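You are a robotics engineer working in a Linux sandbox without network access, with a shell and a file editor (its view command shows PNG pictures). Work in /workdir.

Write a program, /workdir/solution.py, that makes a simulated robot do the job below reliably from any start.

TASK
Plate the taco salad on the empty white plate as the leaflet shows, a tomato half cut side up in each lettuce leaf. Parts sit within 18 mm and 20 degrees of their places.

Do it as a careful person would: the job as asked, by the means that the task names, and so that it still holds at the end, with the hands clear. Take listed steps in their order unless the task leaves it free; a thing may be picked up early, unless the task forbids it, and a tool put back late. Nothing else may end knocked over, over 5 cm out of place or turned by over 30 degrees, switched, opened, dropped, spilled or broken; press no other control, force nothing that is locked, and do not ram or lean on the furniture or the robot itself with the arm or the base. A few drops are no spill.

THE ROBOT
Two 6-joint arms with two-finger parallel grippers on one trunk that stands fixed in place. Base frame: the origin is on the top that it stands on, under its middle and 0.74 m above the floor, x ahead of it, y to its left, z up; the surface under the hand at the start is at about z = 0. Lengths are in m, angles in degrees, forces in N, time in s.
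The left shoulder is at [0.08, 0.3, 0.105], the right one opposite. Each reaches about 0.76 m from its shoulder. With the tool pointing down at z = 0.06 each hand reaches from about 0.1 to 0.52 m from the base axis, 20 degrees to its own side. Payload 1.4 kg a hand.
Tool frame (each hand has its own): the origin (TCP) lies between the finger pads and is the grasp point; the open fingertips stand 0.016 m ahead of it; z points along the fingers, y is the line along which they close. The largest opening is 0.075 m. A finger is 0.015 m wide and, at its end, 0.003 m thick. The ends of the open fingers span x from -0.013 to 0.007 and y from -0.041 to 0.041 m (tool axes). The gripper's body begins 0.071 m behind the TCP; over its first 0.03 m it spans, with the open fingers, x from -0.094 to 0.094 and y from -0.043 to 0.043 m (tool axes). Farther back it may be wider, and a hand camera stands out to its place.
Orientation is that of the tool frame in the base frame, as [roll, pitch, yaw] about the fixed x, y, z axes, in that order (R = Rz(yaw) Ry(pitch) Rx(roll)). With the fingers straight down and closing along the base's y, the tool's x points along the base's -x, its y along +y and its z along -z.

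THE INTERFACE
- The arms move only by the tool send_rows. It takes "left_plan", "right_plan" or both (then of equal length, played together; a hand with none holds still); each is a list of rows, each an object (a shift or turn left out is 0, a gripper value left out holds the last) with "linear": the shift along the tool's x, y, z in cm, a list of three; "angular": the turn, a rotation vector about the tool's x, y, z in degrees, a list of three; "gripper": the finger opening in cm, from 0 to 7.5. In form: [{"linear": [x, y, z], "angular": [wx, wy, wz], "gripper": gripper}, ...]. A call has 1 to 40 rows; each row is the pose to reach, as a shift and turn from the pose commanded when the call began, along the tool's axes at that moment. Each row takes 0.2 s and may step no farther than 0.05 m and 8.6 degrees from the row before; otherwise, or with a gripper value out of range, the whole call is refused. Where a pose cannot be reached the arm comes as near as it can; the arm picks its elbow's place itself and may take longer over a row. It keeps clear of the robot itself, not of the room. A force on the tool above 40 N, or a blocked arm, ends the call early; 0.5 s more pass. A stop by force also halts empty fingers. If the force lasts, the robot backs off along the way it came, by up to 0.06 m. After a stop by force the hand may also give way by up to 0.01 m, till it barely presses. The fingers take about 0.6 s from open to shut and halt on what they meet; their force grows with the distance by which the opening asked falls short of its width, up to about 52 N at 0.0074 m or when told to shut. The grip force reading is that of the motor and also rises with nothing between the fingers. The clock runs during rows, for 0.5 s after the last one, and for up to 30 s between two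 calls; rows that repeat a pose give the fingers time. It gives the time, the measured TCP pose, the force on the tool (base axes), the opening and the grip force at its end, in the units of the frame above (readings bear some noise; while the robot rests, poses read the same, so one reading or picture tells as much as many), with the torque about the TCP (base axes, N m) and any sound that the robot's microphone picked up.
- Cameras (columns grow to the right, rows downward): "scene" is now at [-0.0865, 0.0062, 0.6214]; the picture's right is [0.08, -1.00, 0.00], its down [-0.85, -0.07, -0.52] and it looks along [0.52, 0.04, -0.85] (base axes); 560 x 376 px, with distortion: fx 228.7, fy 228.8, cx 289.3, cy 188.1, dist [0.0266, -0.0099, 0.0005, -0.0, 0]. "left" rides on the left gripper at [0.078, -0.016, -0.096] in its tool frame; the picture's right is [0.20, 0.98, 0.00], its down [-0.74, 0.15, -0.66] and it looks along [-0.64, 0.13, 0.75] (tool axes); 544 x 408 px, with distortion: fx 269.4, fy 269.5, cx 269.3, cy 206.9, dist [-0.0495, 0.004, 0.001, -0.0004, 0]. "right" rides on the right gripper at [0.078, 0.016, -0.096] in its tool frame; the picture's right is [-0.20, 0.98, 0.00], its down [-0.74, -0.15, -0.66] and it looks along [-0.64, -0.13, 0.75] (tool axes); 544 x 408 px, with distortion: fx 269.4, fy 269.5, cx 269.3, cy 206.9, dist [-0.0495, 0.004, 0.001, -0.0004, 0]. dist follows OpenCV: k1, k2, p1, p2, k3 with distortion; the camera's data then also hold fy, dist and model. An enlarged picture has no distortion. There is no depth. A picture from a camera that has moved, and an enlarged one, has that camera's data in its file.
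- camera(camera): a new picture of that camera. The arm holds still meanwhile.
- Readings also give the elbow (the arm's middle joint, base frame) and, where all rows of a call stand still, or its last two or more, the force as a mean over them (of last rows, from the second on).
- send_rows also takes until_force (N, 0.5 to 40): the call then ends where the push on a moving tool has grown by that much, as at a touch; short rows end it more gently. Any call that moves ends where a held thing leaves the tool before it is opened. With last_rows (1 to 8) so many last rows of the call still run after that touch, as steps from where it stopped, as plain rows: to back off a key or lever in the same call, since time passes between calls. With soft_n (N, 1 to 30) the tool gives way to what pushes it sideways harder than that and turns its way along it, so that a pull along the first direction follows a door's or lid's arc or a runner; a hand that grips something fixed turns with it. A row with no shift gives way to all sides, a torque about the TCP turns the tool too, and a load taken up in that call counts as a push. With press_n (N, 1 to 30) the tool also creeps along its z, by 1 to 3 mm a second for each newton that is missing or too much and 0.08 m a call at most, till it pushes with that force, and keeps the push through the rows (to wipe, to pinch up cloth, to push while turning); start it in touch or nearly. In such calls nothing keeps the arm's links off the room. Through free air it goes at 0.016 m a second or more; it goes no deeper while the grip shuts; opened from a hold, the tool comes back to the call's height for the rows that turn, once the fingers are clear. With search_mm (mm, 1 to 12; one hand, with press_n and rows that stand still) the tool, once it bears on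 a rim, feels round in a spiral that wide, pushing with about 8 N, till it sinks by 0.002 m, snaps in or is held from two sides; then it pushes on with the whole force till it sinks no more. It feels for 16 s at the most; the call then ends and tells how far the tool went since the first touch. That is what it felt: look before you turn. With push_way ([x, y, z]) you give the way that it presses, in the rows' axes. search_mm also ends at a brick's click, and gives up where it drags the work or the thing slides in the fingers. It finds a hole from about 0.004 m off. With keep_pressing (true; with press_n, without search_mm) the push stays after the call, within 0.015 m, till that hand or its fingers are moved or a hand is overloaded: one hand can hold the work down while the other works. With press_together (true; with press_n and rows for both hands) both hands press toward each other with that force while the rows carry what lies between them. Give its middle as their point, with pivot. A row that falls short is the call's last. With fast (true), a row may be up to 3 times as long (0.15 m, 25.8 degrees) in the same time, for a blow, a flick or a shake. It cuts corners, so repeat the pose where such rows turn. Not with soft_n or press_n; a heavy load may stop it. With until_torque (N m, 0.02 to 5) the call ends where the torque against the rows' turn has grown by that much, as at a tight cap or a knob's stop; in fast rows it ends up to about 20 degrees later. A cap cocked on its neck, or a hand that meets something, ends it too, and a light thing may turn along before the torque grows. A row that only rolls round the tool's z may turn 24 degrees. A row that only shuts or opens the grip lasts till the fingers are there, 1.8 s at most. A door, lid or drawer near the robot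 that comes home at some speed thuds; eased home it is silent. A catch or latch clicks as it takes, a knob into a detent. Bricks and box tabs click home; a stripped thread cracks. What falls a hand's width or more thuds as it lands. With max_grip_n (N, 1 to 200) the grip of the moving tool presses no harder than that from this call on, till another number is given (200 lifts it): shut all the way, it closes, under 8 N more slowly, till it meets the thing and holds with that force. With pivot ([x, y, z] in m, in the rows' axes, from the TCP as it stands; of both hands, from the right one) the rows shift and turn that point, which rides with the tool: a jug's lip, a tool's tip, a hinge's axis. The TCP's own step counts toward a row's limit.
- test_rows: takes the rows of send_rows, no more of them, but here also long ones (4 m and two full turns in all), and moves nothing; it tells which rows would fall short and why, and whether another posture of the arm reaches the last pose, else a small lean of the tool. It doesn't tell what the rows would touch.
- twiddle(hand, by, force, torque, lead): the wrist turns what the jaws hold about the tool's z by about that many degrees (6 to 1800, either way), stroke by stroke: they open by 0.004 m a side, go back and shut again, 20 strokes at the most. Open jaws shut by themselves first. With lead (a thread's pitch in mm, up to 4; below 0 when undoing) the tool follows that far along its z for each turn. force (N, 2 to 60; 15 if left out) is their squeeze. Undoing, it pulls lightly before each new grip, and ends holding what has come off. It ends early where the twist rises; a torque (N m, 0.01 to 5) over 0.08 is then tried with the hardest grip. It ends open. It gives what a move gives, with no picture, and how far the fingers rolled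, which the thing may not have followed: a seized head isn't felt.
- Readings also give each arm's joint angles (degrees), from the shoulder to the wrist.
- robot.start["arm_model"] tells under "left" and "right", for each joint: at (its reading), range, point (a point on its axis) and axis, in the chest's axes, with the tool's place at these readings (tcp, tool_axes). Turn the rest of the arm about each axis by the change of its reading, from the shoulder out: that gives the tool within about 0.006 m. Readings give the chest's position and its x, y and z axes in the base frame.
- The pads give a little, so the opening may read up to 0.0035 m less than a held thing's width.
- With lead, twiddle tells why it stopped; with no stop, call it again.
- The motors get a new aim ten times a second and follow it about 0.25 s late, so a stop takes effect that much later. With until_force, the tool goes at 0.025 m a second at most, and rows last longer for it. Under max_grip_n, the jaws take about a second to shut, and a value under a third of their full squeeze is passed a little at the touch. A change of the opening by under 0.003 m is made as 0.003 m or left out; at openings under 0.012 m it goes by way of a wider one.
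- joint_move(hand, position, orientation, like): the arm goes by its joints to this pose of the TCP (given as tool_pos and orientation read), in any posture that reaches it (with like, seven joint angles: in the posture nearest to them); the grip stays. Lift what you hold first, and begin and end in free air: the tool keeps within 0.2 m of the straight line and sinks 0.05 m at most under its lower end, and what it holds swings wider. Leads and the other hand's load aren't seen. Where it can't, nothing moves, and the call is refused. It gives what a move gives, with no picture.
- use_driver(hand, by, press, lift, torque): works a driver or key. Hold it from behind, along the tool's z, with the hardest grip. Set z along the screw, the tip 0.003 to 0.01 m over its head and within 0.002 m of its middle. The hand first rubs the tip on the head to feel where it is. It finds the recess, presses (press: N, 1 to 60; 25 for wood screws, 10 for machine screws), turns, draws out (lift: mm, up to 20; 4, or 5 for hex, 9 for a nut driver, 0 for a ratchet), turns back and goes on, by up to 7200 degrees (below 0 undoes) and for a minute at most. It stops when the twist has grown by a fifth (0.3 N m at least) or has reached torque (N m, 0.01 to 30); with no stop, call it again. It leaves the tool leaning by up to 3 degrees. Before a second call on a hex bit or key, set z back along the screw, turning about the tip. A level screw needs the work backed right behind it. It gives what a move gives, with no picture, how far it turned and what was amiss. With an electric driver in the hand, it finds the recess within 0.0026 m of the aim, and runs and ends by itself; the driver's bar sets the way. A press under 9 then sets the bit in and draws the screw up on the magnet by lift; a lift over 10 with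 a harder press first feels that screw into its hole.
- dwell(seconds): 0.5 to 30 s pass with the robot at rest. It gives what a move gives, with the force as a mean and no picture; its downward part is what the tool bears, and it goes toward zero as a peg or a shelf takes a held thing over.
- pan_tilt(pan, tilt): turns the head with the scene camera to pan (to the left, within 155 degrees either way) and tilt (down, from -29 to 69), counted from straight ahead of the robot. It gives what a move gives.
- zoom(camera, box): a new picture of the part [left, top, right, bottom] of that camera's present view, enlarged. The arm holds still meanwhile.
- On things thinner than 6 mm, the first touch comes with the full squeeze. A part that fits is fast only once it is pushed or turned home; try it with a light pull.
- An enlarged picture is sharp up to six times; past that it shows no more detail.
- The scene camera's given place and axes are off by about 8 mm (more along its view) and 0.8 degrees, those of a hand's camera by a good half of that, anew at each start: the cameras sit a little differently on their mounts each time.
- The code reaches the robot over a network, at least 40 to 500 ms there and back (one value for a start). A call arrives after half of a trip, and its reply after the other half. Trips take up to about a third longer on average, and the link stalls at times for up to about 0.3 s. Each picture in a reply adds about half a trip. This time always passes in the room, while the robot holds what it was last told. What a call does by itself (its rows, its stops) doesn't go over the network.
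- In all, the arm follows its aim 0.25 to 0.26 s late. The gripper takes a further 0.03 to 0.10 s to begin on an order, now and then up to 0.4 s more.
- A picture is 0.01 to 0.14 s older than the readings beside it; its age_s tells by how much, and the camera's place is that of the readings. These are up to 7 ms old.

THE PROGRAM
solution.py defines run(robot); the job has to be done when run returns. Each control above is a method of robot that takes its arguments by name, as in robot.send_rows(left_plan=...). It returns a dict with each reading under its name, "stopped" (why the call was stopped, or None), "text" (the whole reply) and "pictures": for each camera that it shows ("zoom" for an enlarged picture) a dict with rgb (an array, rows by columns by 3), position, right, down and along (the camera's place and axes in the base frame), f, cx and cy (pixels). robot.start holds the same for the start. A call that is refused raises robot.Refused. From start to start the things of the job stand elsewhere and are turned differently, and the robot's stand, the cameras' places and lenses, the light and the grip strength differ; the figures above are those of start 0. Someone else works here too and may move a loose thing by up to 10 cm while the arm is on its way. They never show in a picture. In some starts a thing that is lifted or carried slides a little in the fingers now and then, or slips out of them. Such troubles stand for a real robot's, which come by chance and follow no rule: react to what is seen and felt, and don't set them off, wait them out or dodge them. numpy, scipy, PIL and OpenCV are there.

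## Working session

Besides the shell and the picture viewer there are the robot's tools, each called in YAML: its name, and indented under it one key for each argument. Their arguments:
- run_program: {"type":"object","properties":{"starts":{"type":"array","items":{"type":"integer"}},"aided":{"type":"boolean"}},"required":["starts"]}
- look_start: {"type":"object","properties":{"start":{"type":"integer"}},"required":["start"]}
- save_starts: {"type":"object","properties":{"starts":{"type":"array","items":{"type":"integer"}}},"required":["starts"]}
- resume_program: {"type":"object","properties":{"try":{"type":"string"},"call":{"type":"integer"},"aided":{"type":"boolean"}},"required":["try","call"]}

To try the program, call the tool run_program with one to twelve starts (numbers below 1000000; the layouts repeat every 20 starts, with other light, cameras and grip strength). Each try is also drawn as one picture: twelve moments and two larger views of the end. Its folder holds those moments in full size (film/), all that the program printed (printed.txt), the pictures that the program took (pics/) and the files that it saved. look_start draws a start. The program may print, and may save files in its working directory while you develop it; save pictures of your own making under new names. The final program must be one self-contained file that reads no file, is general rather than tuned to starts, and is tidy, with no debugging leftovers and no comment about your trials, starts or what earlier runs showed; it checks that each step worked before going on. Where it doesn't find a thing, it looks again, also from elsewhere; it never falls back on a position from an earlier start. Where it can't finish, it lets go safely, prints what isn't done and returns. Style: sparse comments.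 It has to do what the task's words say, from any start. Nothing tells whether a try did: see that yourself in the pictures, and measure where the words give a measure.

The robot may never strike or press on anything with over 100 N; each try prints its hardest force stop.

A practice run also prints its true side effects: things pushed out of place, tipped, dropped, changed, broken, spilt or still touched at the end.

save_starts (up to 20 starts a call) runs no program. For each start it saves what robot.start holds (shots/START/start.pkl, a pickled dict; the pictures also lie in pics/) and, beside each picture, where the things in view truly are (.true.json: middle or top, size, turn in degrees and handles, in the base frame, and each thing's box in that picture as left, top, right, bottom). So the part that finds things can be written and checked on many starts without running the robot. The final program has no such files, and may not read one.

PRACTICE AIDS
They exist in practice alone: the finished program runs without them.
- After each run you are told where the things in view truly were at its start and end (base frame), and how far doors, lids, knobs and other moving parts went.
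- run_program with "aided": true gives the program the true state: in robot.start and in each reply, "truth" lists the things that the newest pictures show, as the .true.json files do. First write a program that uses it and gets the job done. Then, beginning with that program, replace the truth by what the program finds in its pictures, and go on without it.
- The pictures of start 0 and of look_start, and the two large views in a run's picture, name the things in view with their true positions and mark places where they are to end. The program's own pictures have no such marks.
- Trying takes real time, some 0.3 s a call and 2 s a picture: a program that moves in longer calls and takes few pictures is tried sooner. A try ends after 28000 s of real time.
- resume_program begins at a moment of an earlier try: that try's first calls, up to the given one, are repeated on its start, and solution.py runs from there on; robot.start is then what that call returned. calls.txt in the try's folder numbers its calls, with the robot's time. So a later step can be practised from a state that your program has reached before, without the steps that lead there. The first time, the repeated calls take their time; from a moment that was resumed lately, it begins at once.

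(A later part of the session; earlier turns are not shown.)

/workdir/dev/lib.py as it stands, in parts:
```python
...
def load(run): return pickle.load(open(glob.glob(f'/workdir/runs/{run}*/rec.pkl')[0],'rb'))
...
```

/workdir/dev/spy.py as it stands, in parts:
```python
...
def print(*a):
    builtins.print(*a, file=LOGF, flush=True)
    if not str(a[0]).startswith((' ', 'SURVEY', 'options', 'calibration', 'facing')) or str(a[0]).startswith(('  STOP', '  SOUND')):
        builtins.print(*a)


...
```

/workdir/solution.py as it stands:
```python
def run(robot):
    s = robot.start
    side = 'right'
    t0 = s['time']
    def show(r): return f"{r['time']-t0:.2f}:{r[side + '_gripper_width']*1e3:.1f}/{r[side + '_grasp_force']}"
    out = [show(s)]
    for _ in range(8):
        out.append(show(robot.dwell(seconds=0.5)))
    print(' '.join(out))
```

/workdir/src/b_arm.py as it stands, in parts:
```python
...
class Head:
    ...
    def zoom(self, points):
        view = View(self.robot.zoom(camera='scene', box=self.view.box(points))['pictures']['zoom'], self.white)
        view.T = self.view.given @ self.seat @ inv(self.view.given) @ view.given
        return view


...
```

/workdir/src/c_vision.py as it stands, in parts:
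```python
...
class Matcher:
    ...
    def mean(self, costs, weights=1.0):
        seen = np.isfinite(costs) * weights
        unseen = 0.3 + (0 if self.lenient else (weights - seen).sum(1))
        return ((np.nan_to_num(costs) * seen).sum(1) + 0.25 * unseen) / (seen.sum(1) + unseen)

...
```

```bash
cd /workdir/runs; python - <<'EOF'
import re
def times(run):
    return [(int(l.split()[0]),float(l.split()[1])) for l in open(run+'/calls.txt') if l[0].isdigit()]
for run,n_after,label in (('019_start14',14*16+2,''),('025_start1',6*28+3,'')):
    T=times(run); T=T[-n_after:]
    d=[round(b[1]-a[1],1) for a,b in zip(T,T[1:])]
    print(run,T[0])
    for i in range(0,len(d),16 if '019' in run else 28): print(T[i+1][0],d[i:i+(16 if '019' in run else 28)])
EOF
head -3 019_start14/calls.txt; head -12 019_start14/solution.py
```

```text
019_start14 (149, 270.4)
150 [1.4, 1.0, 1.6, 1.6, 1.1, 1.6, 1.6, 1.5, 1.7, 1.5, 1.1, 1.1, 1.6, 1.6, 1.0, 1.1]
166 [1.6, 1.5, 1.7, 1.5, 1.7, 1.6, 1.0, 1.1, 1.7, 1.0, 1.6, 1.5, 1.1, 1.6, 1.1, 1.6]
182 [1.5, 1.1, 1.1, 1.5, 1.1, 1.6, 1.2, 1.4, 1.3, 1.1, 1.2, 1.6, 1.6, 1.0, 1.6, 1.3]
198 [1.2, 1.5, 1.6, 1.6, 1.0, 1.4, 1.6, 1.2, 1.1, 1.6, 1.6, 1.7, 1.2, 1.6, 1.6, 1.0]
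214 [1.3, 1.2, 1.4, 1.3, 1.6, 1.4, 1.1, 1.6, 1.5, 1.1, 1.3, 1.2, 1.1, 1.3, 1.0, 1.3]
230 [1.3, 1.2, 1.6, 1.3, 1.2, 1.4, 1.2, 1.3, 1.3, 1.7, 1.2, 1.0, 1.3, 1.2, 1.2, 1.1]
246 [1.6, 1.3, 1.1, 1.3, 1.0, 1.3, 1.2, 1.5, 1.2, 1.1, 1.1, 1.0, 1.2, 1.3, 1.3, 1.2]
262 [1.3, 1.2, 1.3, 1.1, 1.1, 1.2, 1.1, 1.3, 1.1, 1.2, 1.3, 1.2, 1.1, 1.2, 1.1, 1.3]
278 [1.1, 1.3, 1.1, 1.0, 1.3, 1.3, 1.2, 1.2, 1.3, 1.0, 1.3, 1.3, 1.4, 1.2, 1.3, 1.3]
294 [1.2, 1.5, 1.2, 1.3, 1.3, 1.3, 1.3, 1.6, 1.3, 1.2, 1.3, 1.1, 1.3, 1.5, 1.2, 1.4]
310 [1.3, 1.1, 1.3, 1.0, 1.2, 1.3, 1.3, 1.4, 1.3, 1.2, 1.3, 1.6, 1.2, 1.3, 1.0, 1.3]
326 [1.3, 1.3, 1.2, 1.3, 1.1, 1.5, 1.3, 1.1, 1.3, 1.3, 1.2, 1.3, 1.2, 1.1, 1.1, 1.2]
342 [1.1, 1.3, 1.4, 1.3, 1.3, 1.2, 1.3, 1.3, 1.2, 1.3, 1.0, 1.3, 1.1, 1.2, 1.3, 1.3]
358 [1.1, 1.3, 1.3, 1.2, 1.3, 1.1, 1.3, 1.2, 1.1, 1.2, 1.1, 1.2, 1.3, 1.1, 1.2, 1.4]
374 [1.2]
025_start1 (148, 251.4)
149 [1.0, 0.8, 1.4, 1.3, 1.3, 0.8, 1.3, 1.3, 1.3, 1.3, 1.4, 1.3, 0.8, 1.3, 0.8, 1.3, 1.3, 1.3, 1.4, 0.8, 0.8, 0.8, 0.8, 1.3, 0.8, 0.8, 0.8, 0.8]
177 [0.8, 1.0, 1.3, 1.3, 1.1, 1.3, 1.3, 1.3, 0.8, 0.8, 0.8, 1.3, 1.3, 1.0, 1.4, 1.3, 1.0, 1.3, 1.3, 0.8, 1.3, 1.3, 1.0, 1.3, 1.4, 1.0, 1.3, 0.8]
205 [0.8, 0.9, 1.0, 1.4, 1.0, 1.0, 0.8, 1.3, 0.8, 0.9, 1.0, 1.3, 1.4, 1.3, 0.8, 1.3, 0.8, 0.8, 0.8, 1.3, 1.3, 1.4, 1.3, 1.3, 0.8, 0.8, 0.8, 0.8]
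233 [0.8, 1.3, 1.3, 1.4, 1.3, 0.8, 1.3, 1.3, 0.8, 0.8, 1.3, 1.3, 1.4, 1.3, 1.3, 1.3, 0.8, 0.8, 0.8, 1.3, 1.3, 1.3, 0.9, 1.3, 1.3, 0.8, 0.8, 0.8]
261 [0.8, 0.8, 1.3, 1.3, 1.3, 1.4, 1.3, 0.8, 1.3, 0.8, 0.8, 0.8, 0.8, 1.3, 1.3, 1.4, 1.3, 0.8, 1.3, 0.8, 0.8, 0.8, 1.3, 1.3, 1.4, 1.3, 1.3, 0.8]
289 [0.8, 0.8, 0.8, 0.8, 1.3, 1.3, 1.3, 1.4, 1.3, 0.8, 1.3, 0.8, 0.8, 0.8, 0.8, 1.3, 1.3, 1.4, 1.3, 1.3, 0.8, 0.8, 0.8, 0.8, 0.8, 0.8, 0.8, 0.8]
317 [1.0, 0.1]
1 3.7 s send_rows
2 5.6 s send_rows
3 7.1 s pan_tilt
def run(robot):
    def g(mm, side='left', **k):
        return robot.send_rows(**{side + '_plan': [{'gripper': mm / 10}]}, **k)
    def show(mm, r, side='left'): return f"{r[side + '_gripper_width']*1e3:.1f}/{r[side + '_grasp_force']}"
    g(55, max_grip_n=200)
    for mm in (46, 45.2, 44.8, 44.2, 43.7, 43.2, 42.8, 42.4, 42, 41.5, 41, 40.5, 40, 39):
        out = []
        for rep in range(8):
            g(max(mm + 3.5, 47.5)); out.append(show(mm, g(mm)))
        print(mm, ' '.join(out))
    g(55)
```

```bash
cat > /workdir/solution.py <<'EOF'
def run(robot):
    s = robot.start
    side = 'left'
    def show(r): return f"{r[side + '_gripper_width']*1e3:.1f}/{r[side + '_grasp_force']}"
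    def leaf():
        r = robot.zoom(camera=side, box=[130, 120, 430, 345])
        print([(t['centre'], t['size'], t['yaw'], t['tilt']) for t in r['truth'] if 'leaf' in t['name']][:1])
    print(show(s)); leaf()
    for mm in (43, 48, 43, 48, 39.5, 48):
        print(mm, show(robot.send_rows(left_plan=[{'gripper': mm / 10}])))
    leaf()
EOF
```

```text
(no output)
```

resume_program:
  try: "019_start14"
  call: 320
  aided: true

```text
start 14: the program ran to its end; ended at 502 s after 8 calls; force stops 0; side effects: none; picture: runs/048_start14/film.png
truly, at the start (base frame, m): serving plate middle [0.39, 0.113, 0.012], turned -138.0 degrees; filled tortilla bowl middle [0.66, 0.354, 0.034], turned -158.0 degrees; salsa pot middle [0.406, 0.377, 0.015], turned 48.0 degrees; sour cream pot middle [0.537, 0.289, 0.022], turned -126.0 degrees; lettuce leaf middle [0.169, 0.037, 0.018], turned 164.0 degrees; vine tomato half middle [0.044, -0.144, 0.01], turned -50.0 degrees; lettuce leaf middle [0.194, -0.087, 0.018], turned 135.0 degrees; vine tomato half middle [0.201, -0.277, 0.01], turned -179.0 degrees; lettuce leaf middle [0.296, -0.136, 0.018], turned -23.0 degrees; vine tomato half middle [0.17, -0.134, 0.015], turned -135.0 degrees; lime wedge middle [0.11, -0.117, 0.019], turned -135.0 degrees; lime wedge middle [0.072, -0.078, 0.019], turned -129.0 degrees; prep board middle [0.606, 0.291, 0.004], turned -142.0 degrees; prep board middle [0.18, -0.103, 0.004], turned -135.0 degrees; plating leaflet middle [0.584, -0.093, 0.133], turned -135.0 degrees; checked tea towel middle [0.78, 0.472, 0.024], its own corners [[0.769, 0.411, 0.001], [0.706, 0.57, 0.001], [0.679, 0.478, 0.001], [0.956, 0.386, 0.001]], 17% lying open
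truly, at the end (base frame, m): serving plate middle [0.359, 0.167, 0.012], turned -138.0 degrees; filled tortilla bowl middle [0.357, 0.163, 0.033], turned -137.0 degrees; salsa pot middle [0.406, 0.377, 0.015], turned 48.0 degrees; sour cream pot middle [0.537, 0.289, 0.022], turned -126.0 degrees; vine tomato half middle [0.044, -0.145, 0.009], turned -50.0 degrees; lettuce leaf middle [0.193, -0.09, 0.018], turned 135.0 degrees; vine tomato half middle [0.201, -0.277, 0.01], turned -179.0 degrees; lettuce leaf middle [0.318, 0.079, 0.017], turned -24.0 degrees; vine tomato half middle [0.169, -0.143, 0.015], turned -136.0 degrees; lime wedge middle [0.11, -0.117, 0.019], turned -135.0 degrees; lime wedge middle [0.072, -0.079, 0.019], turned -129.0 degrees; prep board middle [0.18, -0.103, 0.004], turned -135.0 degrees; plating leaflet middle [0.584, -0.093, 0.133], turned -135.0 degrees
47.3/0.0
[([0.445, 0.2, 0.017], [0.085, 0.046, 0.021], 111.0, 0)]
43 42.0/5.4
48 48.1/0.0
43 43.2/1.9
48 48.4/0.0
39.5 40.9/9.0
48 48.1/0.2
[([0.445, 0.2, 0.017], [0.085, 0.046, 0.021], 111.0, 0)]
```

resume_program:
  try: "019_start14"
  call: 321
  aided: true

```text
start 14: the program ran to its end; ended at 504 s after 8 calls; force stops 0; side effects: taco leaf1 broken; picture: runs/049_start14/film.png
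truly, at the start (base frame, m): serving plate middle [0.39, 0.113, 0.012], turned -138.0 degrees; filled tortilla bowl middle [0.66, 0.354, 0.034], turned -158.0 degrees; salsa pot middle [0.406, 0.377, 0.015], turned 48.0 degrees; sour cream pot middle [0.537, 0.289, 0.022], turned -126.0 degrees; lettuce leaf middle [0.169, 0.037, 0.018], turned 164.0 degrees; vine tomato half middle [0.044, -0.144, 0.01], turned -50.0 degrees; lettuce leaf middle [0.194, -0.087, 0.018], turned 135.0 degrees; vine tomato half middle [0.201, -0.277, 0.01], turned -179.0 degrees; lettuce leaf middle [0.296, -0.136, 0.018], turned -23.0 degrees; vine tomato half middle [0.17, -0.134, 0.015], turned -135.0 degrees; lime wedge middle [0.11, -0.117, 0.019], turned -135.0 degrees; lime wedge middle [0.072, -0.078, 0.019], turned -129.0 degrees; prep board middle [0.606, 0.291, 0.004], turned -142.0 degrees; prep board middle [0.18, -0.103, 0.004], turned -135.0 degrees; plating leaflet middle [0.584, -0.093, 0.133], turned -135.0 degrees; checked tea towel middle [0.78, 0.472, 0.024], its own corners [[0.769, 0.411, 0.001], [0.706, 0.57, 0.001], [0.679, 0.478, 0.001], [0.956, 0.386, 0.001]], 17% lying open
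truly, at the end (base frame, m): serving plate middle [0.359, 0.167, 0.012], turned -138.0 degrees; salsa pot middle [0.406, 0.377, 0.015], turned 48.0 degrees; sour cream pot middle [0.537, 0.289, 0.022], turned -126.0 degrees; vine tomato half middle [0.044, -0.145, 0.009], turned -50.0 degrees; lettuce leaf middle [0.193, -0.09, 0.017], turned 135.0 degrees; vine tomato half middle [0.201, -0.277, 0.01], turned -179.0 degrees; lettuce leaf middle [0.318, 0.079, 0.017], turned -24.0 degrees; vine tomato half middle [0.169, -0.143, 0.015], turned -136.0 degrees; lime wedge middle [0.11, -0.117, 0.019], turned -135.0 degrees; lime wedge middle [0.072, -0.079, 0.019], turned -129.0 degrees; prep board middle [0.18, -0.103, 0.004], turned -135.0 degrees; plating leaflet middle [0.584, -0.093, 0.133], turned -135.0 degrees
40.6/0.0
[([0.193, -0.09, 0.017], [0.085, 0.046, 0.021], 135.0, 1)]
43 43.5/0.0
48 47.6/0.0
43 42.6/0.1
48 47.6/0.1
39.5 39.4/0.1
48 47.6/0.1
[([0.193, -0.09, 0.017], [0.085, 0.046, 0.021], 135.0, 1)]
```

```bash
cd /workdir; ls runs/048_start14/pics runs/049_start14/pics | tail -22 | tr '\n' ' '; python - <<'EOF'
from PIL import Image
import glob
a=sorted(glob.glob('/workdir/runs/048_start14/pics/*zoom*.png'))[-2:]+sorted(glob.glob('/workdir/runs/049_start14/pics/*zoom*.png'))[-2:]
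ims=[Image.open(f).resize((400,300)) for f in a]
S=Image.new('RGB',(800,600))
for i,im in enumerate(ims): S.paste(im,(i%2*400,i//2*300))
S.save('/tmp/a.png')
EOF
```

```text
runs/048_start14/pics: 362_zoom.json 362_zoom.png 369_zoom.json 369_zoom.png  runs/049_start14/pics: 364_zoom.json 364_zoom.png 371_zoom.json 371_zoom.png 
```

View /tmp/a.png

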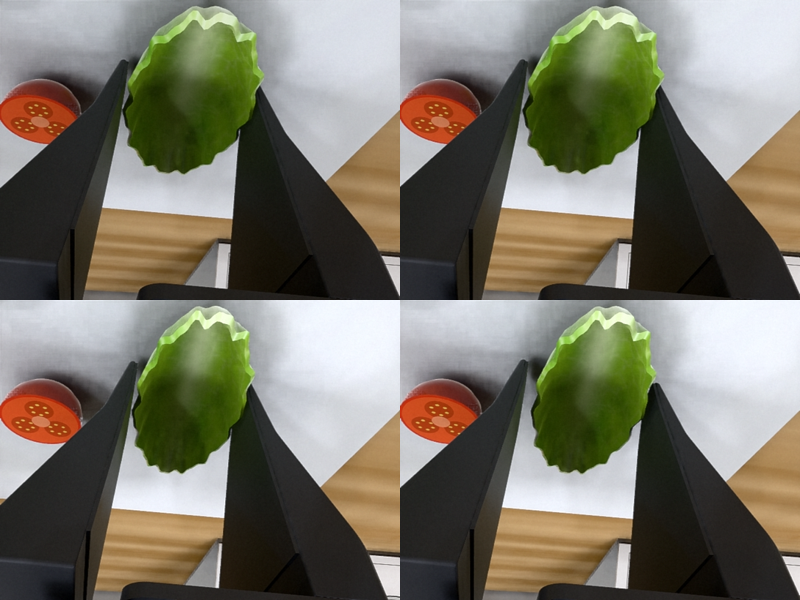

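```bash
cat > /workdir/dev/probes/many.py <<'EOF'
import numpy as np, collections
def run(robot):
    s = robot.start
    side = min(('left', 'right'), key=lambda k: s[k + '_tool_pos'][2])
    rng = np.random.default_rng(0)
    def g(mm, **k):
        r = robot.send_rows(**{side + '_plan': [{'gripper': mm / 10}]}, **k)
        return round(r[side + '_gripper_width'] * 1e3, 1), r[side + '_grasp_force']
    g(W + 10, max_grip_n=200)
    for name, steps, count in PLANS:
        out = []
        for rep in range(count):
            g(W + rng.uniform(9, 20))
            out.append([g(W + d) for d in steps])
            if out[-1][-1][0] < W - 5: break
        a = np.array(out)
        print(name, len(a))
        for j in range(len(steps)):
            print('  widths', sorted(collections.Counter(a[:, j, 0].tolist()).items()))
        print('  force', np.percentile(a[:, -1, 1], [0, 5, 50, 95, 100]).round(1), 'first', a[:4, -1].tolist(), 'last', a[-4:, -1].tolist())
    g(W + 10)
EOF
cd /workdir; (echo "W=45.5; PLANS=[('one',(-2,),120),('two',(1,-2),120)]"; cat dev/probes/many.py) > solution.py
```

```text
(no output)
```

resume_program:
  try: "019_start14"
  call: 148
  aided: true

```text
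start 14: the program ran to its end; ended at 1062 s after 602 calls; force stops 0; side effects: taco leaf1 broken; picture: runs/050_start14/film.png
truly, at the start (base frame, m): serving plate middle [0.39, 0.113, 0.012], turned -138.0 degrees; filled tortilla bowl middle [0.66, 0.354, 0.034], turned -158.0 degrees; salsa pot middle [0.406, 0.377, 0.015], turned 48.0 degrees; sour cream pot middle [0.537, 0.289, 0.022], turned -126.0 degrees; lettuce leaf middle [0.169, 0.037, 0.018], turned 164.0 degrees; vine tomato half middle [0.044, -0.144, 0.01], turned -50.0 degrees; lettuce leaf middle [0.194, -0.087, 0.018], turned 135.0 degrees; vine tomato half middle [0.201, -0.277, 0.01], turned -179.0 degrees; lettuce leaf middle [0.296, -0.136, 0.018], turned -23.0 degrees; vine tomato half middle [0.17, -0.134, 0.015], turned -135.0 degrees; lime wedge middle [0.11, -0.117, 0.019], turned -135.0 degrees; lime wedge middle [0.072, -0.078, 0.019], turned -129.0 degrees; prep board middle [0.606, 0.291, 0.004], turned -142.0 degrees; prep board middle [0.18, -0.103, 0.004], turned -135.0 degrees; plating leaflet middle [0.584, -0.093, 0.133], turned -135.0 degrees; checked tea towel middle [0.78, 0.472, 0.024], its own corners [[0.769, 0.411, 0.001], [0.706, 0.57, 0.001], [0.679, 0.478, 0.001], [0.956, 0.386, 0.001]], 17% lying open
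truly, at the end (base frame, m): serving plate middle [0.359, 0.167, 0.012], turned -138.0 degrees; filled tortilla bowl middle [0.357, 0.163, 0.033], turned -137.0 degrees; salsa pot middle [0.406, 0.377, 0.015], turned 48.0 degrees; sour cream pot middle [0.537, 0.289, 0.022], turned -126.0 degrees; vine tomato half middle [0.044, -0.145, 0.009], turned -50.0 degrees; lettuce leaf middle [0.192, -0.09, 0.018], turned 136.0 degrees; vine tomato half middle [0.201, -0.277, 0.01], turned -179.0 degrees; lettuce leaf middle [0.318, 0.079, 0.017], turned -24.0 degrees; vine tomato half middle [0.169, -0.143, 0.015], turned -137.0 degrees; lime wedge middle [0.11, -0.117, 0.019], turned -135.0 degrees; lime wedge middle [0.072, -0.078, 0.019], turned -129.0 degrees; prep board middle [0.18, -0.103, 0.004], turned -135.0 degrees; plating leaflet middle [0.584, -0.093, 0.133], turned -135.0 degrees
one 120
  widths [(42.9, 20), (43.2, 14), (43.8, 85), (44.1, 1)]
  force [0.  0.  0.2 5.6 6.1] first [[44.1, 2.2], [43.2, 4.9], [43.8, 3.4], [43.2, 4.8]] last [[43.8, 0.1], [43.8, 0.1], [43.8, 0.0], [43.8, 0.2]]
two 120
  widths [(46.7, 120)]
  widths [(43.8, 120)]
  force [0.  0.  0.  0.1 0.2] first [[43.8, 0.1], [43.8, 0.0], [43.8, 0.1], [43.8, 0.1]] last [[43.8, 0.0], [43.8, 0.0], [43.8, 0.1], [43.8, 0.1]]
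```

```bash
cd /workdir; python - <<'EOF'
s=open('/workdir/dev/probes/many.py').read()
s=s.replace("if out[-1][-1][0] < W - 5: break","if out[-1][-1][0] < W - 5 or len(out) > 3 and max(o[-1][1] for o in out[-3:]) < 0.5: break").replace("        print(name, len(a))","        print(name, len(a)); np.save(name + '.npy', a)")
open('/workdir/dev/probes/many.py','w').write(s)
EOF
(echo "W=45.5; PLANS=[('two',(1,-2),300)]"; cat dev/probes/many.py) > solution.py
```

```text
(no output)
```

resume_program:
  try: "019_start14"
  call: 148
  aided: true

```text
start 14: the program ran to its end; ended at 464 s after 149 calls; force stops 0; side effects: taco leaf1 broken; picture: runs/051_start14/film.png
truly, at the start (base frame, m): serving plate middle [0.39, 0.113, 0.012], turned -138.0 degrees; filled tortilla bowl middle [0.66, 0.354, 0.034], turned -158.0 degrees; salsa pot middle [0.406, 0.377, 0.015], turned 48.0 degrees; sour cream pot middle [0.537, 0.289, 0.022], turned -126.0 degrees; lettuce leaf middle [0.169, 0.037, 0.018], turned 164.0 degrees; vine tomato half middle [0.044, -0.144, 0.01], turned -50.0 degrees; lettuce leaf middle [0.194, -0.087, 0.018], turned 135.0 degrees; vine tomato half middle [0.201, -0.277, 0.01], turned -179.0 degrees; lettuce leaf middle [0.296, -0.136, 0.018], turned -23.0 degrees; vine tomato half middle [0.17, -0.134, 0.015], turned -135.0 degrees; lime wedge middle [0.11, -0.117, 0.019], turned -135.0 degrees; lime wedge middle [0.072, -0.078, 0.019], turned -129.0 degrees; prep board middle [0.606, 0.291, 0.004], turned -142.0 degrees; prep board middle [0.18, -0.103, 0.004], turned -135.0 degrees; plating leaflet middle [0.584, -0.093, 0.133], turned -135.0 degrees; checked tea towel middle [0.78, 0.472, 0.024], its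 own corners [[0.769, 0.411, 0.001], [0.706, 0.57, 0.001], [0.679, 0.478, 0.001], [0.956, 0.386, 0.001]], 17% lying open
truly, at the end (base frame, m): serving plate middle [0.359, 0.167, 0.012], turned -138.0 degrees; salsa pot middle [0.406, 0.377, 0.015], turned 48.0 degrees; sour cream pot middle [0.537, 0.289, 0.022], turned -126.0 degrees; vine tomato half middle [0.044, -0.145, 0.009], turned -50.0 degrees; lettuce leaf middle [0.193, -0.09, 0.018], turned 135.0 degrees; vine tomato half middle [0.201, -0.277, 0.01], turned -179.0 degrees; lettuce leaf middle [0.318, 0.079, 0.017], turned -24.0 degrees; vine tomato half middle [0.169, -0.143, 0.015], turned -137.0 degrees; lime wedge middle [0.11, -0.117, 0.019], turned -135.0 degrees; lime wedge middle [0.072, -0.079, 0.019], turned -129.0 degrees; prep board middle [0.18, -0.103, 0.004], turned -135.0 degrees; plating leaflet middle [0.584, -0.093, 0.133], turned -135.0 degrees
two 49
  widths [(46.1, 11), (46.4, 3), (46.7, 25), (47.0, 10)]
  widths [(41.8, 1), (42.6, 6), (42.9, 15), (43.2, 10), (43.8, 16), (44.1, 1)]
  force [ 0.   1.1  5.   6.7 10.1] first [[44.1, 2.5], [43.8, 3.8], [42.6, 5.7], [42.9, 5.5]] last [[42.9, 5.5], [43.8, 0.2], [43.8, 0.0], [43.8, 0.0]]
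```

```bash
cd /workdir; python - <<'EOF'
import numpy as np
a=np.load('/workdir/runs/051_start14/two.npy')
T=[float(l.split()[1]) for l in open('/workdir/runs/051_start14/calls.txt') if l[0].isdigit()][148:]
d=np.diff(T)
for i,x in enumerate(a): print(i,*x.ravel(),d[3*i:3*i+3].round(1), 'aim %.1f'%(x[1,0]-x[1,1]/7))
EOF
```

```text
0 46.4 0.0 44.1 2.5 [1.3 1.2 1.7] aim 43.7
1 46.1 0.0 43.8 3.8 [1.3 1.3 1.6] aim 43.3
2 46.7 0.1 42.6 5.7 [1.2 1.3 1.3] aim 41.8
3 46.7 0.0 42.9 5.5 [1.3 1.1 1.3] aim 42.1
4 46.7 0.0 42.9 5.1 [1.2 1.3 1.3] aim 42.2
5 46.7 0.1 42.6 5.9 [1.2 1.3 1.3] aim 41.8
6 46.7 0.1 42.6 6.3 [1.2 1.3 1.3] aim 41.7
7 46.7 0.0 42.6 6.1 [1.5 1.3 1.3] aim 41.7
8 46.7 0.0 42.6 6.9 [1.2 1.3 1.4] aim 41.6
9 46.7 0.1 41.8 10.1 [1.2 1.3 1.3] aim 40.4
10 47.0 0.1 43.2 4.8 [1.3 1.4 1.3] aim 42.5
11 46.4 0.1 43.8 3.2 [1.3 1.3 1. ] aim 43.3
12 46.7 0.0 42.9 5.5 [1.3 1.3 1.2] aim 42.1
13 47.0 0.1 43.2 4.9 [1.3 1.3 1.3] aim 42.5
14 46.1 0.1 43.8 3.5 [1.3 1.2 1.6] aim 43.3
15 46.7 0.0 42.9 6.8 [1.2 1.3 1.5] aim 41.9
16 46.7 0.0 42.9 6.4 [1.2 1.2 1.4] aim 42.0
17 46.1 0.1 43.8 4.0 [1.3 1.3 1.1] aim 43.2
18 46.7 0.0 42.9 4.8 [1.2 1.2 1.4] aim 42.2
19 47.0 0.0 42.9 5.0 [1.3 1.2 1.3] aim 42.2
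20 47.0 0.0 43.2 5.5 [1.2 1.3 1.2] aim 42.4
21 46.1 0.1 43.8 3.2 [1.2 1.3 1.5] aim 43.3
22 46.7 0.0 43.2 4.9 [1.4 1.2 1.2] aim 42.5
23 46.1 0.1 43.8 3.6 [1.4 1.2 1.6] aim 43.3
24 46.7 0.2 43.2 5.1 [1.3 1.3 1.1] aim 42.5
25 46.1 0.0 43.8 3.5 [1.3 1.3 1.4] aim 43.3
26 46.7 0.0 43.2 4.1 [1.3 1.4 1.3] aim 42.6
27 46.1 0.1 43.8 3.4 [1.4 1.2 1.8] aim 43.3
28 46.7 0.1 42.9 5.6 [1.2 1.3 1.3] aim 42.1
29 47.0 0.1 42.9 5.4 [1.2 1.4 1.3] aim 42.1
30 46.1 0.2 43.8 3.4 [1.2 1.3 1.4] aim 43.3
31 46.7 0.1 42.6 6.6 [1.5 1.4 1.3] aim 41.7
32 46.7 0.1 42.9 5.7 [1.2 1.1 1.3] aim 42.1
33 46.7 0.0 42.9 5.6 [1.3 1.3 1.3] aim 42.1
34 46.7 0.0 43.2 4.7 [1.3 1.3 1.3] aim 42.5
35 46.1 0.0 43.8 3.5 [1.  1.3 1.6] aim 43.3
36 46.7 0.0 43.2 5.2 [1.2 1.3 1.3] aim 42.5
37 46.1 0.1 43.8 3.1 [1.2 1.3 1.6] aim 43.4
38 46.7 0.0 43.2 4.1 [1.3 1.2 1.4] aim 42.6
39 46.4 0.1 43.8 3.2 [1.3 1.3 1.6] aim 43.3
40 47.0 0.2 42.9 5.5 [1.3 1.3 1.3] aim 42.1
41 47.0 0.1 42.9 5.8 [1.3 1.2 1.5] aim 42.1
42 47.0 0.1 43.2 5.5 [1.2 1.3 1.3] aim 42.4
43 46.1 0.0 43.8 3.6 [1.3 1.4 1.5] aim 43.3
44 46.7 0.1 42.9 6.3 [1.3 1.2 1.3] aim 42.0
45 47.0 0.2 42.9 5.5 [1.3 1.2 1.4] aim 42.1
46 47.0 0.0 43.8 0.2 [1.2 1.3 1.3] aim 43.8
47 46.7 0.1 43.8 0.0 [1.3 1.3 1.6] aim 43.8
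48 46.7 0.1 43.8 0.0 [1.2 1.1 1.6] aim 43.8
```

```bash
cat > /workdir/dev/probes/small.py <<'EOF'
import numpy as np, collections
def run(robot):
    s = robot.start
    side = min(('left', 'right'), key=lambda k: s[k + '_tool_pos'][2])
    rng = np.random.default_rng(0)
    def g(mm, **k):
        r = robot.send_rows(**{side + '_plan': [{'gripper': mm / 10}]}, **k)
        return mm, round(r[side + '_gripper_width'] * 1e3, 1), r[side + '_grasp_force']
    g(W + 10, max_grip_n=200)
    out = []
    for rep in range(COUNT):
        g(W + rng.uniform(11, 20))
        row = [g(W + 4 + rng.uniform(*SPREAD))]
        for _ in range(2):
            row.append(g(row[-1][1] - rng.uniform(*STEP)))
        out.append(row)
        if len(out) > 5 and max(o[-1][2] for o in out[-5:]) < 0.5: break
    a = np.array(out); np.save('small.npy', a)
    print(len(a), 'force', np.percentile(a[:, -1, 2], [0, 5, 50, 95, 100]).round(1))
    for j in (1, 2):
        print('steps', np.percentile(a[:, j - 1, 1] - a[:, j, 1] + a[:, j, 2] / 7, [0, 5, 50, 95, 100]).round(1))
    g(W + 10)
EOF
cd /workdir; (echo "W=45.5; COUNT=200; SPREAD=(-0.7,0.7); STEP=(1.7,2.8)"; cat dev/probes/small.py) > solution.py
```

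```text
(no output)
```

resume_program:
  try: "019_start14"
  call: 148
  aided: true

```text
start 14: the program ran to its end; ended at 1325 s after 802 calls; force stops 0; side effects: none; picture: runs/052_start14/film.png
truly, at the start (base frame, m): serving plate middle [0.39, 0.113, 0.012], turned -138.0 degrees; filled tortilla bowl middle [0.66, 0.354, 0.034], turned -158.0 degrees; salsa pot middle [0.406, 0.377, 0.015], turned 48.0 degrees; sour cream pot middle [0.537, 0.289, 0.022], turned -126.0 degrees; lettuce leaf middle [0.169, 0.037, 0.018], turned 164.0 degrees; vine tomato half middle [0.044, -0.144, 0.01], turned -50.0 degrees; lettuce leaf middle [0.194, -0.087, 0.018], turned 135.0 degrees; vine tomato half middle [0.201, -0.277, 0.01], turned -179.0 degrees; lettuce leaf middle [0.296, -0.136, 0.018], turned -23.0 degrees; vine tomato half middle [0.17, -0.134, 0.015], turned -135.0 degrees; lime wedge middle [0.11, -0.117, 0.019], turned -135.0 degrees; lime wedge middle [0.072, -0.078, 0.019], turned -129.0 degrees; prep board middle [0.606, 0.291, 0.004], turned -142.0 degrees; prep board middle [0.18, -0.103, 0.004], turned -135.0 degrees; plating leaflet middle [0.584, -0.093, 0.133], turned -135.0 degrees; checked tea towel middle [0.78, 0.472, 0.024], its own corners [[0.769, 0.411, 0.001], [0.706, 0.57, 0.001], [0.679, 0.478, 0.001], [0.956, 0.386, 0.001]], 17% lying open
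truly, at the end (base frame, m): serving plate middle [0.359, 0.167, 0.012], turned -138.0 degrees; salsa pot middle [0.406, 0.377, 0.015], turned 48.0 degrees; sour cream pot middle [0.537, 0.289, 0.022], turned -126.0 degrees; vine tomato half middle [0.044, -0.145, 0.009], turned -51.0 degrees; lettuce leaf middle [0.193, -0.091, 0.018], turned 135.0 degrees; vine tomato half middle [0.201, -0.277, 0.01], turned -179.0 degrees; lettuce leaf middle [0.318, 0.079, 0.017], turned -24.0 degrees; vine tomato half middle [0.169, -0.143, 0.015], turned -137.0 degrees; lime wedge middle [0.11, -0.118, 0.019], turned -135.0 degrees; lime wedge middle [0.072, -0.079, 0.019], turned -129.0 degrees; prep board middle [0.18, -0.103, 0.004], turned -135.0 degrees; plating leaflet middle [0.584, -0.093, 0.133], turned -135.0 degrees
200 force [0.  0.  2.6 4.3 6.3]
steps [0.  0.  2.9 3.2 3.3]
steps [0.  0.  2.9 3.2 3.8]
```

```bash
cd /workdir; python - <<'EOF'
import numpy as np
a=np.load('/workdir/runs/052_start14/small.npy')
# asked, width, force
print('first landing err',np.percentile(a[:,0,1]-a[:,0,0],[0,5,50,95,100]).round(2))
for j in (1,2):
    step=a[:,j-1,1]-a[:,j,1]+a[:,j,2]/7
    ch=a[:,j-1,1]-a[:,j,0]; ca=a[:,j-1,0]-a[:,j,0]
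    print(j,'n zero',(step<1).sum(),'max change where left out',ch[step<1].max().round(2),'min change where made',ch[step>1].min().round(2), 'by asked',ca[step<1].min().round(2),ca[step<1].max().round(2),ca[step>1].min().round(2))
    for lo in np.arange(1.7,2.8,0.2):
        m=(ch>=lo)&(ch<lo+.2); print('  %.1f'%lo,m.sum(),(step[m]<1).sum(), step[m&(step>1)].mean().round(2) if (m&(step>1)).any() else '', step[m].max().round(2))
for r in np.unique(a[:,1,1]):
    m=(a[:,1,1]==r)&(a[:,1,1]-a[:,2,1]>1)
    if m.any(): print(r,m.sum(),a[m,2,1].min(),a[m,2,1].max(),a[m,2,2].min(),a[m,2,2].max())
EOF
```

```text
first landing err [-0.54 -0.45  0.02  0.42  0.57]
1 n zero 17 max change where left out 1.87 min change where made 1.79 by asked 1.24 2.28 1.54
  1.7 29 17 2.94 3.21
  1.9 35 0 2.98 3.21
  2.1 33 0 3.03 3.23
  2.3 38 0 2.99 3.29
  2.5 33 0 2.98 3.21
  2.7 32 0 3.05 3.27
2 n zero 18 max change where left out 2.13 min change where made 1.76 by asked -0.1 2.88 0.39
  1.7 32 16 2.85 3.0
  1.9 34 1 2.93 3.19
  2.1 45 1 2.87 3.13
  2.3 32 0 2.95 3.63
  2.5 36 0 3.1 3.8
  2.7 21 0 2.92 3.09
45.5 3 43.2 43.2 3.4 4.3
45.8 24 42.9 43.5 3.3 6.3
46.1 28 43.5 43.8 2.8 4.4
46.4 34 43.8 44.1 2.0 3.7
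46.7 34 44.1 44.4 1.6 3.2
47.0 31 44.1 44.4 1.4 2.8
47.3 16 44.4 44.7 1.1 2.1
47.6 2 44.7 44.9 1.1 1.5
48.7 2 45.8 45.8 0.7 1.1
49.3 2 46.1 46.1 0.0 0.0
49.6 3 46.4 46.4 0.1 0.1
49.9 3 46.7 47.0 0.0 0.0
```

```bash
cat > /workdir/dev/probes/thin.py <<'EOF'
import numpy as np, collections
def run(robot):
    s = robot.start
    side = min(('left', 'right'), key=lambda k: s[k + '_tool_pos'][2])
    rng = np.random.default_rng(0)
    def g(mm, **k):
        r = robot.send_rows(**{side + '_plan': [{'gripper': mm / 10}]}, **k)
        return round(mm, 1), round(r[side + '_gripper_width'] * 1e3, 1), r[side + '_grasp_force']
    out = []
    for rep in range(COUNT):
        g(rng.uniform(16, 24), max_grip_n=200)
        row = [g(rng.uniform(8.5, 10))]
        while len(row) < 6 and row[-1][2] < 9 and row[-1][0] > 2.05:
            row.append(g(max(2.0, row[-1][1] - 2.4)))
        out.append(row)
        if rep < 5 or max(r[2] for r in row) > 22: print(rep, ' '.join('%s:%s/%s' % r for r in row))
    print('force', np.percentile([r[-1][2] for r in out], [0, 5, 50, 95, 100]).round(1), collections.Counter(len(r) for r in out))
    g(24)
EOF
cd /workdir; (echo "COUNT=100"; cat dev/probes/thin.py) > solution.py
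```

```text
(no output)
```

resume_program:
  try: "046_start12"
  call: 55
  aided: true

```text
start 12: the program ran to its end; ended at 896 s after 581 calls; force stops 0; side effects: taco shell broken; picture: runs/053_start12/film.png
truly, at the start (base frame, m): serving plate middle [0.344, 0.01, 0.012], turned -92.0 degrees; filled tortilla bowl middle [0.493, 0.336, 0.033], turned 88.0 degrees; salsa pot middle [0.311, 0.32, 0.022], turned -52.0 degrees; sour cream pot middle [0.302, 0.226, 0.022], turned 43.0 degrees; lettuce leaf middle [0.24, -0.22, 0.018], turned 163.0 degrees; vine tomato half middle [0.476, -0.385, 0.015], turned 121.0 degrees; lettuce leaf middle [0.35, -0.24, 0.018], turned -91.0 degrees; vine tomato half middle [0.405, -0.42, 0.01], turned 15.0 degrees; lettuce leaf middle [0.46, -0.207, 0.018], turned 126.0 degrees; vine tomato half middle [0.336, -0.417, 0.011], turned 8.0 degrees; lime wedge middle [0.311, -0.355, 0.019], turned -90.0 degrees; lime wedge middle [0.256, -0.355, 0.019], turned -84.0 degrees; prep board middle [0.354, 0.281, 0.004], turned -92.0 degrees; prep board middle [0.35, -0.295, 0.004], turned -90.0 degrees; checked tea towel middle [0.367, 0.535, 0.024], its own corners [[0.404, 0.484, 0.001], [0.246, 0.552, 0.001], [0.293, 0.468, 0.001], [0.553, 0.599, 0.001]], 17% lying open; plating leaflet middle [0.625, 0.0, 0.133], turned -90.0 degrees
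truly, at the end (base frame, m): serving plate middle [0.344, 0.01, 0.012], turned -92.0 degrees; filled tortilla bowl middle [0.524, 0.332, 0.03], turned 64.0 degrees; salsa pot middle [0.31, 0.319, 0.022], turned -52.0 degrees; sour cream pot middle [0.31, 0.236, 0.022], turned 45.0 degrees; lettuce leaf middle [0.24, -0.22, 0.018], turned 163.0 degrees; vine tomato half middle [0.476, -0.385, 0.015], turned 121.0 degrees; lettuce leaf middle [0.35, -0.24, 0.018], turned -91.0 degrees; vine tomato half middle [0.405, -0.42, 0.01], turned 15.0 degrees; lettuce leaf middle [0.46, -0.207, 0.018], turned 126.0 degrees; vine tomato half middle [0.336, -0.417, 0.011], turned 8.0 degrees; lime wedge middle [0.311, -0.355, 0.019], turned -90.0 degrees; lime wedge middle [0.256, -0.355, 0.019], turned -84.0 degrees; prep board middle [0.353, 0.281, 0.004], turned -92.0 degrees; checked tea towel middle [0.367, 0.535, 0.024], its own corners [[0.404, 0.484, 0.001], [0.246, 0.552, 0.001], [0.293, 0.468, 0.001], [0.553, 0.599, 0.001]], 17% lying open; plating leaflet middle [0.625, 0.0, 0.133], turned -90.0 degrees
0 8.9:8.3/0.0 5.9:6.5/0.0 4.1:5.0/0.1 2.6:4.5/12.7
1 8.5:9.2/0.0 6.8:7.5/0.0 5.1:5.0/1.4 2.6:2.7/45.8
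2 9.9:9.2/0.3 6.8:7.0/0.1 4.6:4.7/3.6 2.3:2.0/49.9
3 9.6:10.0/0.0 7.6:8.0/0.1 5.6:5.3/0.1 2.9:3.2/6.5 2.0:1.8/54.6
4 9.9:9.5/0.0 7.1:8.0/0.0 5.6:5.7/0.0 3.3:3.2/0.1 2.0:3.2/0.5
5 8.5:8.5/0.2 6.1:5.5/0.0 3.1:3.0/3.6 2.0:1.8/54.3
6 8.6:7.7/0.6 5.3:4.5/1.1 2.1:2.5/0.8 2.0:1.5/54.1
force [ 0.   0.   0.1 14.4 54.6] Counter({5: 42, 4: 39, 6: 19})
```

```bash
cat > /workdir/dev/probes/thin2.py <<'EOF'
import numpy as np, collections
def run(robot):
    s = robot.start
    side = min(('left', 'right'), key=lambda k: s[k + '_tool_pos'][2])
    rng = np.random.default_rng(0)
    def g(mm, **k):
        r = robot.send_rows(**{side + '_plan': [{'gripper': mm / 10}]}, **k)
        return round(r[side + '_gripper_width'] * 1e3, 1), r[side + '_grasp_force']
    out = []
    for rep in range(COUNT):
        g(rng.uniform(*OPEN), max_grip_n=200)
        out.append(g(ASKED))
    a = np.array(out)
    for i in range(0, COUNT, 25): print(np.percentile(a[i:i + 25], [0, 50, 100], 0).T.round(1).tolist())
    print(out[:12])
    g(24)
EOF
cd /workdir; (echo "COUNT=150; OPEN=(11,13); ASKED=4.4"; cat dev/probes/thin2.py) > solution.py
```

```text
(no output)
```

resume_program:
  try: "046_start12"
  call: 55
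  aided: true

```text
start 12: the program ran to its end; ended at 469 s after 301 calls; force stops 0; side effects: taco shell broken; picture: runs/054_start12/film.png
truly, at the start (base frame, m): serving plate middle [0.344, 0.01, 0.012], turned -92.0 degrees; filled tortilla bowl middle [0.493, 0.336, 0.033], turned 88.0 degrees; salsa pot middle [0.311, 0.32, 0.022], turned -52.0 degrees; sour cream pot middle [0.302, 0.226, 0.022], turned 43.0 degrees; lettuce leaf middle [0.24, -0.22, 0.018], turned 163.0 degrees; vine tomato half middle [0.476, -0.385, 0.015], turned 121.0 degrees; lettuce leaf middle [0.35, -0.24, 0.018], turned -91.0 degrees; vine tomato half middle [0.405, -0.42, 0.01], turned 15.0 degrees; lettuce leaf middle [0.46, -0.207, 0.018], turned 126.0 degrees; vine tomato half middle [0.336, -0.417, 0.011], turned 8.0 degrees; lime wedge middle [0.311, -0.355, 0.019], turned -90.0 degrees; lime wedge middle [0.256, -0.355, 0.019], turned -84.0 degrees; prep board middle [0.354, 0.281, 0.004], turned -92.0 degrees; prep board middle [0.35, -0.295, 0.004], turned -90.0 degrees; checked tea towel middle [0.367, 0.535, 0.024], its own corners [[0.404, 0.484, 0.001], [0.246, 0.552, 0.001], [0.293, 0.468, 0.001], [0.553, 0.599, 0.001]], 17% lying open; plating leaflet middle [0.625, 0.0, 0.133], turned -90.0 degrees
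truly, at the end (base frame, m): serving plate middle [0.344, 0.01, 0.012], turned -92.0 degrees; filled tortilla bowl middle [0.505, 0.328, 0.032], turned 82.0 degrees; salsa pot middle [0.311, 0.32, 0.022], turned -52.0 degrees; sour cream pot middle [0.302, 0.226, 0.022], turned 43.0 degrees; lettuce leaf middle [0.24, -0.22, 0.018], turned 163.0 degrees; vine tomato half middle [0.476, -0.385, 0.015], turned 121.0 degrees; lettuce leaf middle [0.35, -0.24, 0.018], turned -91.0 degrees; vine tomato half middle [0.405, -0.42, 0.01], turned 15.0 degrees; lettuce leaf middle [0.46, -0.207, 0.018], turned 126.0 degrees; vine tomato half middle [0.336, -0.417, 0.011], turned 8.0 degrees; lime wedge middle [0.311, -0.355, 0.019], turned -90.0 degrees; lime wedge middle [0.256, -0.355, 0.019], turned -84.0 degrees; prep board middle [0.354, 0.281, 0.004], turned -92.0 degrees; checked tea towel middle [0.367, 0.535, 0.024], its own corners [[0.404, 0.484, 0.001], [0.246, 0.552, 0.001], [0.293, 0.468, 0.001], [0.553, 0.599, 0.001]], 17% lying open; plating leaflet middle [0.625, 0.0, 0.133], turned -90.0 degrees
[[4.0, 4.7, 5.5], [0.0, 0.2, 6.4]]
[[4.0, 4.5, 5.5], [0.0, 0.1, 3.5]]
[[4.0, 4.5, 5.5], [0.0, 0.1, 3.2]]
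[[4.0, 4.5, 5.3], [0.0, 0.1, 1.5]]
[[4.0, 4.5, 5.5], [0.0, 0.1, 2.5]]
[[4.0, 4.5, 5.5], [0.0, 0.1, 2.1]]
[(4.7, 3.0), (4.7, 5.5), (4.5, 6.4), (5.3, 0.2), (4.7, 2.8), (4.7, 6.0), (5.5, 0.1), (4.5, 3.4), (5.3, 0.5), (4.5, 0.3), (5.3, 0.1), (4.5, 0.0)]
```

```bash
cd /workdir; printf 'def run(robot):\n    pass\n' > solution.py; python - <<'EOF'
import numpy as np
T=[float(l.split()[1]) for l in open('/workdir/runs/054_start12/calls.txt') if l[0].isdigit()][55:]
d=np.diff(T)[0::2]; print(' '.join('%.1f'%x for x in d))
EOF
```

```text
1.2 1.2 1.2 1.0 1.3 1.2 1.1 1.9 1.9 1.6 1.2 1.3 1.2 1.2 1.4 1.1 1.0 1.2 1.2 1.0 1.2 1.4 1.0 1.0 1.4 1.2 1.3 1.3 1.1 1.4 1.2 1.3 1.3 1.4 1.4 1.2 1.2 1.3 1.1 1.4 1.2 1.3 1.0 1.2 1.3 1.2 1.2 1.3 1.2 1.2 1.2 1.2 1.2 1.2 1.2 1.2 1.2 1.3 1.2 1.3 1.1 1.3 1.0 1.3 1.2 1.2 1.1 1.0 1.0 1.0 1.3 1.2 1.2 1.3 1.2 1.0 1.0 1.2 1.0 1.4 1.3 1.0 1.2 1.3 1.2 1.3 1.0 1.2 1.3 1.0 1.3 1.2 1.3 1.2 1.3 1.0 1.0 1.1 1.3 1.2 1.2 1.2 1.3 1.2 1.2 1.2 1.2 1.2 1.2 1.2 1.0 1.2 1.2 1.6 1.0 1.3 1.2 1.2 1.2 1.4 1.2 1.1 1.2 1.2 1.0 1.1 1.2 1.1 1.2 1.3 1.2 1.2 1.2 1.2 1.0 1.3 1.2 1.2 1.3 1.2 1.0 1.1 1.2 1.2 1.2 1.2 1.3 1.2 1.2 1.3
```

resume_program:
  try: "054_start12"
  call: 105
  aided: true

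```text
start 12: the program ran to its end; ended at 169 s after 0 calls; force stops 0; side effects: taco shell broken; picture: runs/055_start12/film.png
truly, at the start (base frame, m): serving plate middle [0.344, 0.01, 0.012], turned -92.0 degrees; filled tortilla bowl middle [0.493, 0.336, 0.033], turned 88.0 degrees; salsa pot middle [0.311, 0.32, 0.022], turned -52.0 degrees; sour cream pot middle [0.302, 0.226, 0.022], turned 43.0 degrees; lettuce leaf middle [0.24, -0.22, 0.018], turned 163.0 degrees; vine tomato half middle [0.476, -0.385, 0.015], turned 121.0 degrees; lettuce leaf middle [0.35, -0.24, 0.018], turned -91.0 degrees; vine tomato half middle [0.405, -0.42, 0.01], turned 15.0 degrees; lettuce leaf middle [0.46, -0.207, 0.018], turned 126.0 degrees; vine tomato half middle [0.336, -0.417, 0.011], turned 8.0 degrees; lime wedge middle [0.311, -0.355, 0.019], turned -90.0 degrees; lime wedge middle [0.256, -0.355, 0.019], turned -84.0 degrees; prep board middle [0.354, 0.281, 0.004], turned -92.0 degrees; prep board middle [0.35, -0.295, 0.004], turned -90.0 degrees; checked tea towel middle [0.367, 0.535, 0.024], its own corners [[0.404, 0.484, 0.001], [0.246, 0.552, 0.001], [0.293, 0.468, 0.001], [0.553, 0.599, 0.001]], 17% lying open; plating leaflet middle [0.625, 0.0, 0.133], turned -90.0 degrees
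truly, at the end (base frame, m): serving plate middle [0.344, 0.01, 0.012], turned -92.0 degrees; filled tortilla bowl middle [0.504, 0.329, 0.032], turned 84.0 degrees; salsa pot middle [0.311, 0.32, 0.022], turned -52.0 degrees; sour cream pot middle [0.302, 0.226, 0.022], turned 43.0 degrees; lettuce leaf middle [0.24, -0.22, 0.018], turned 163.0 degrees; vine tomato half middle [0.476, -0.385, 0.015], turned 121.0 degrees; lettuce leaf middle [0.35, -0.24, 0.018], turned -91.0 degrees; vine tomato half middle [0.405, -0.42, 0.01], turned 15.0 degrees; lettuce leaf middle [0.46, -0.207, 0.018], turned 126.0 degrees; vine tomato half middle [0.336, -0.417, 0.011], turned 8.0 degrees; lime wedge middle [0.311, -0.355, 0.019], turned -90.0 degrees; lime wedge middle [0.256, -0.355, 0.019], turned -84.0 degrees; prep board middle [0.354, 0.281, 0.004], turned -92.0 degrees; checked tea towel middle [0.367, 0.535, 0.024], its own corners [[0.404, 0.484, 0.001], [0.246, 0.552, 0.001], [0.293, 0.468, 0.001], [0.553, 0.599, 0.001]], 17% lying open; plating leaflet middle [0.625, 0.0, 0.133], turned -90.0 degrees
```

```bash
cat > /workdir/solution.py <<'EOF'
import numpy as np
def run(robot):
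    side = 'left'
    def g(mm, dz=0, **k):
        r = robot.send_rows(**{side + '_plan': [{'gripper': mm / 10, 'linear': [0, 0, dz]}]}, **k)
        return round(r[side + '_gripper_width'] * 1e3, 1), r[side + '_grasp_force'], r['time']
    out = []; dz = 0.5
    for mm in list(np.arange(66, 5, -2.0)) * 2:
        t = g(75)[2]; dz = -dz
        a = g(mm, dz); r = robot.dwell(seconds=0.5)
        out.append(f"{mm:.0f}:{a[0]-mm:.1f}/{a[1]:.0f}@{a[2]-t:.1f}>{r[side + '_gripper_width']*1e3-mm:.1f}")
    print(' '.join(out))
EOF
```

```text
(no output)
```

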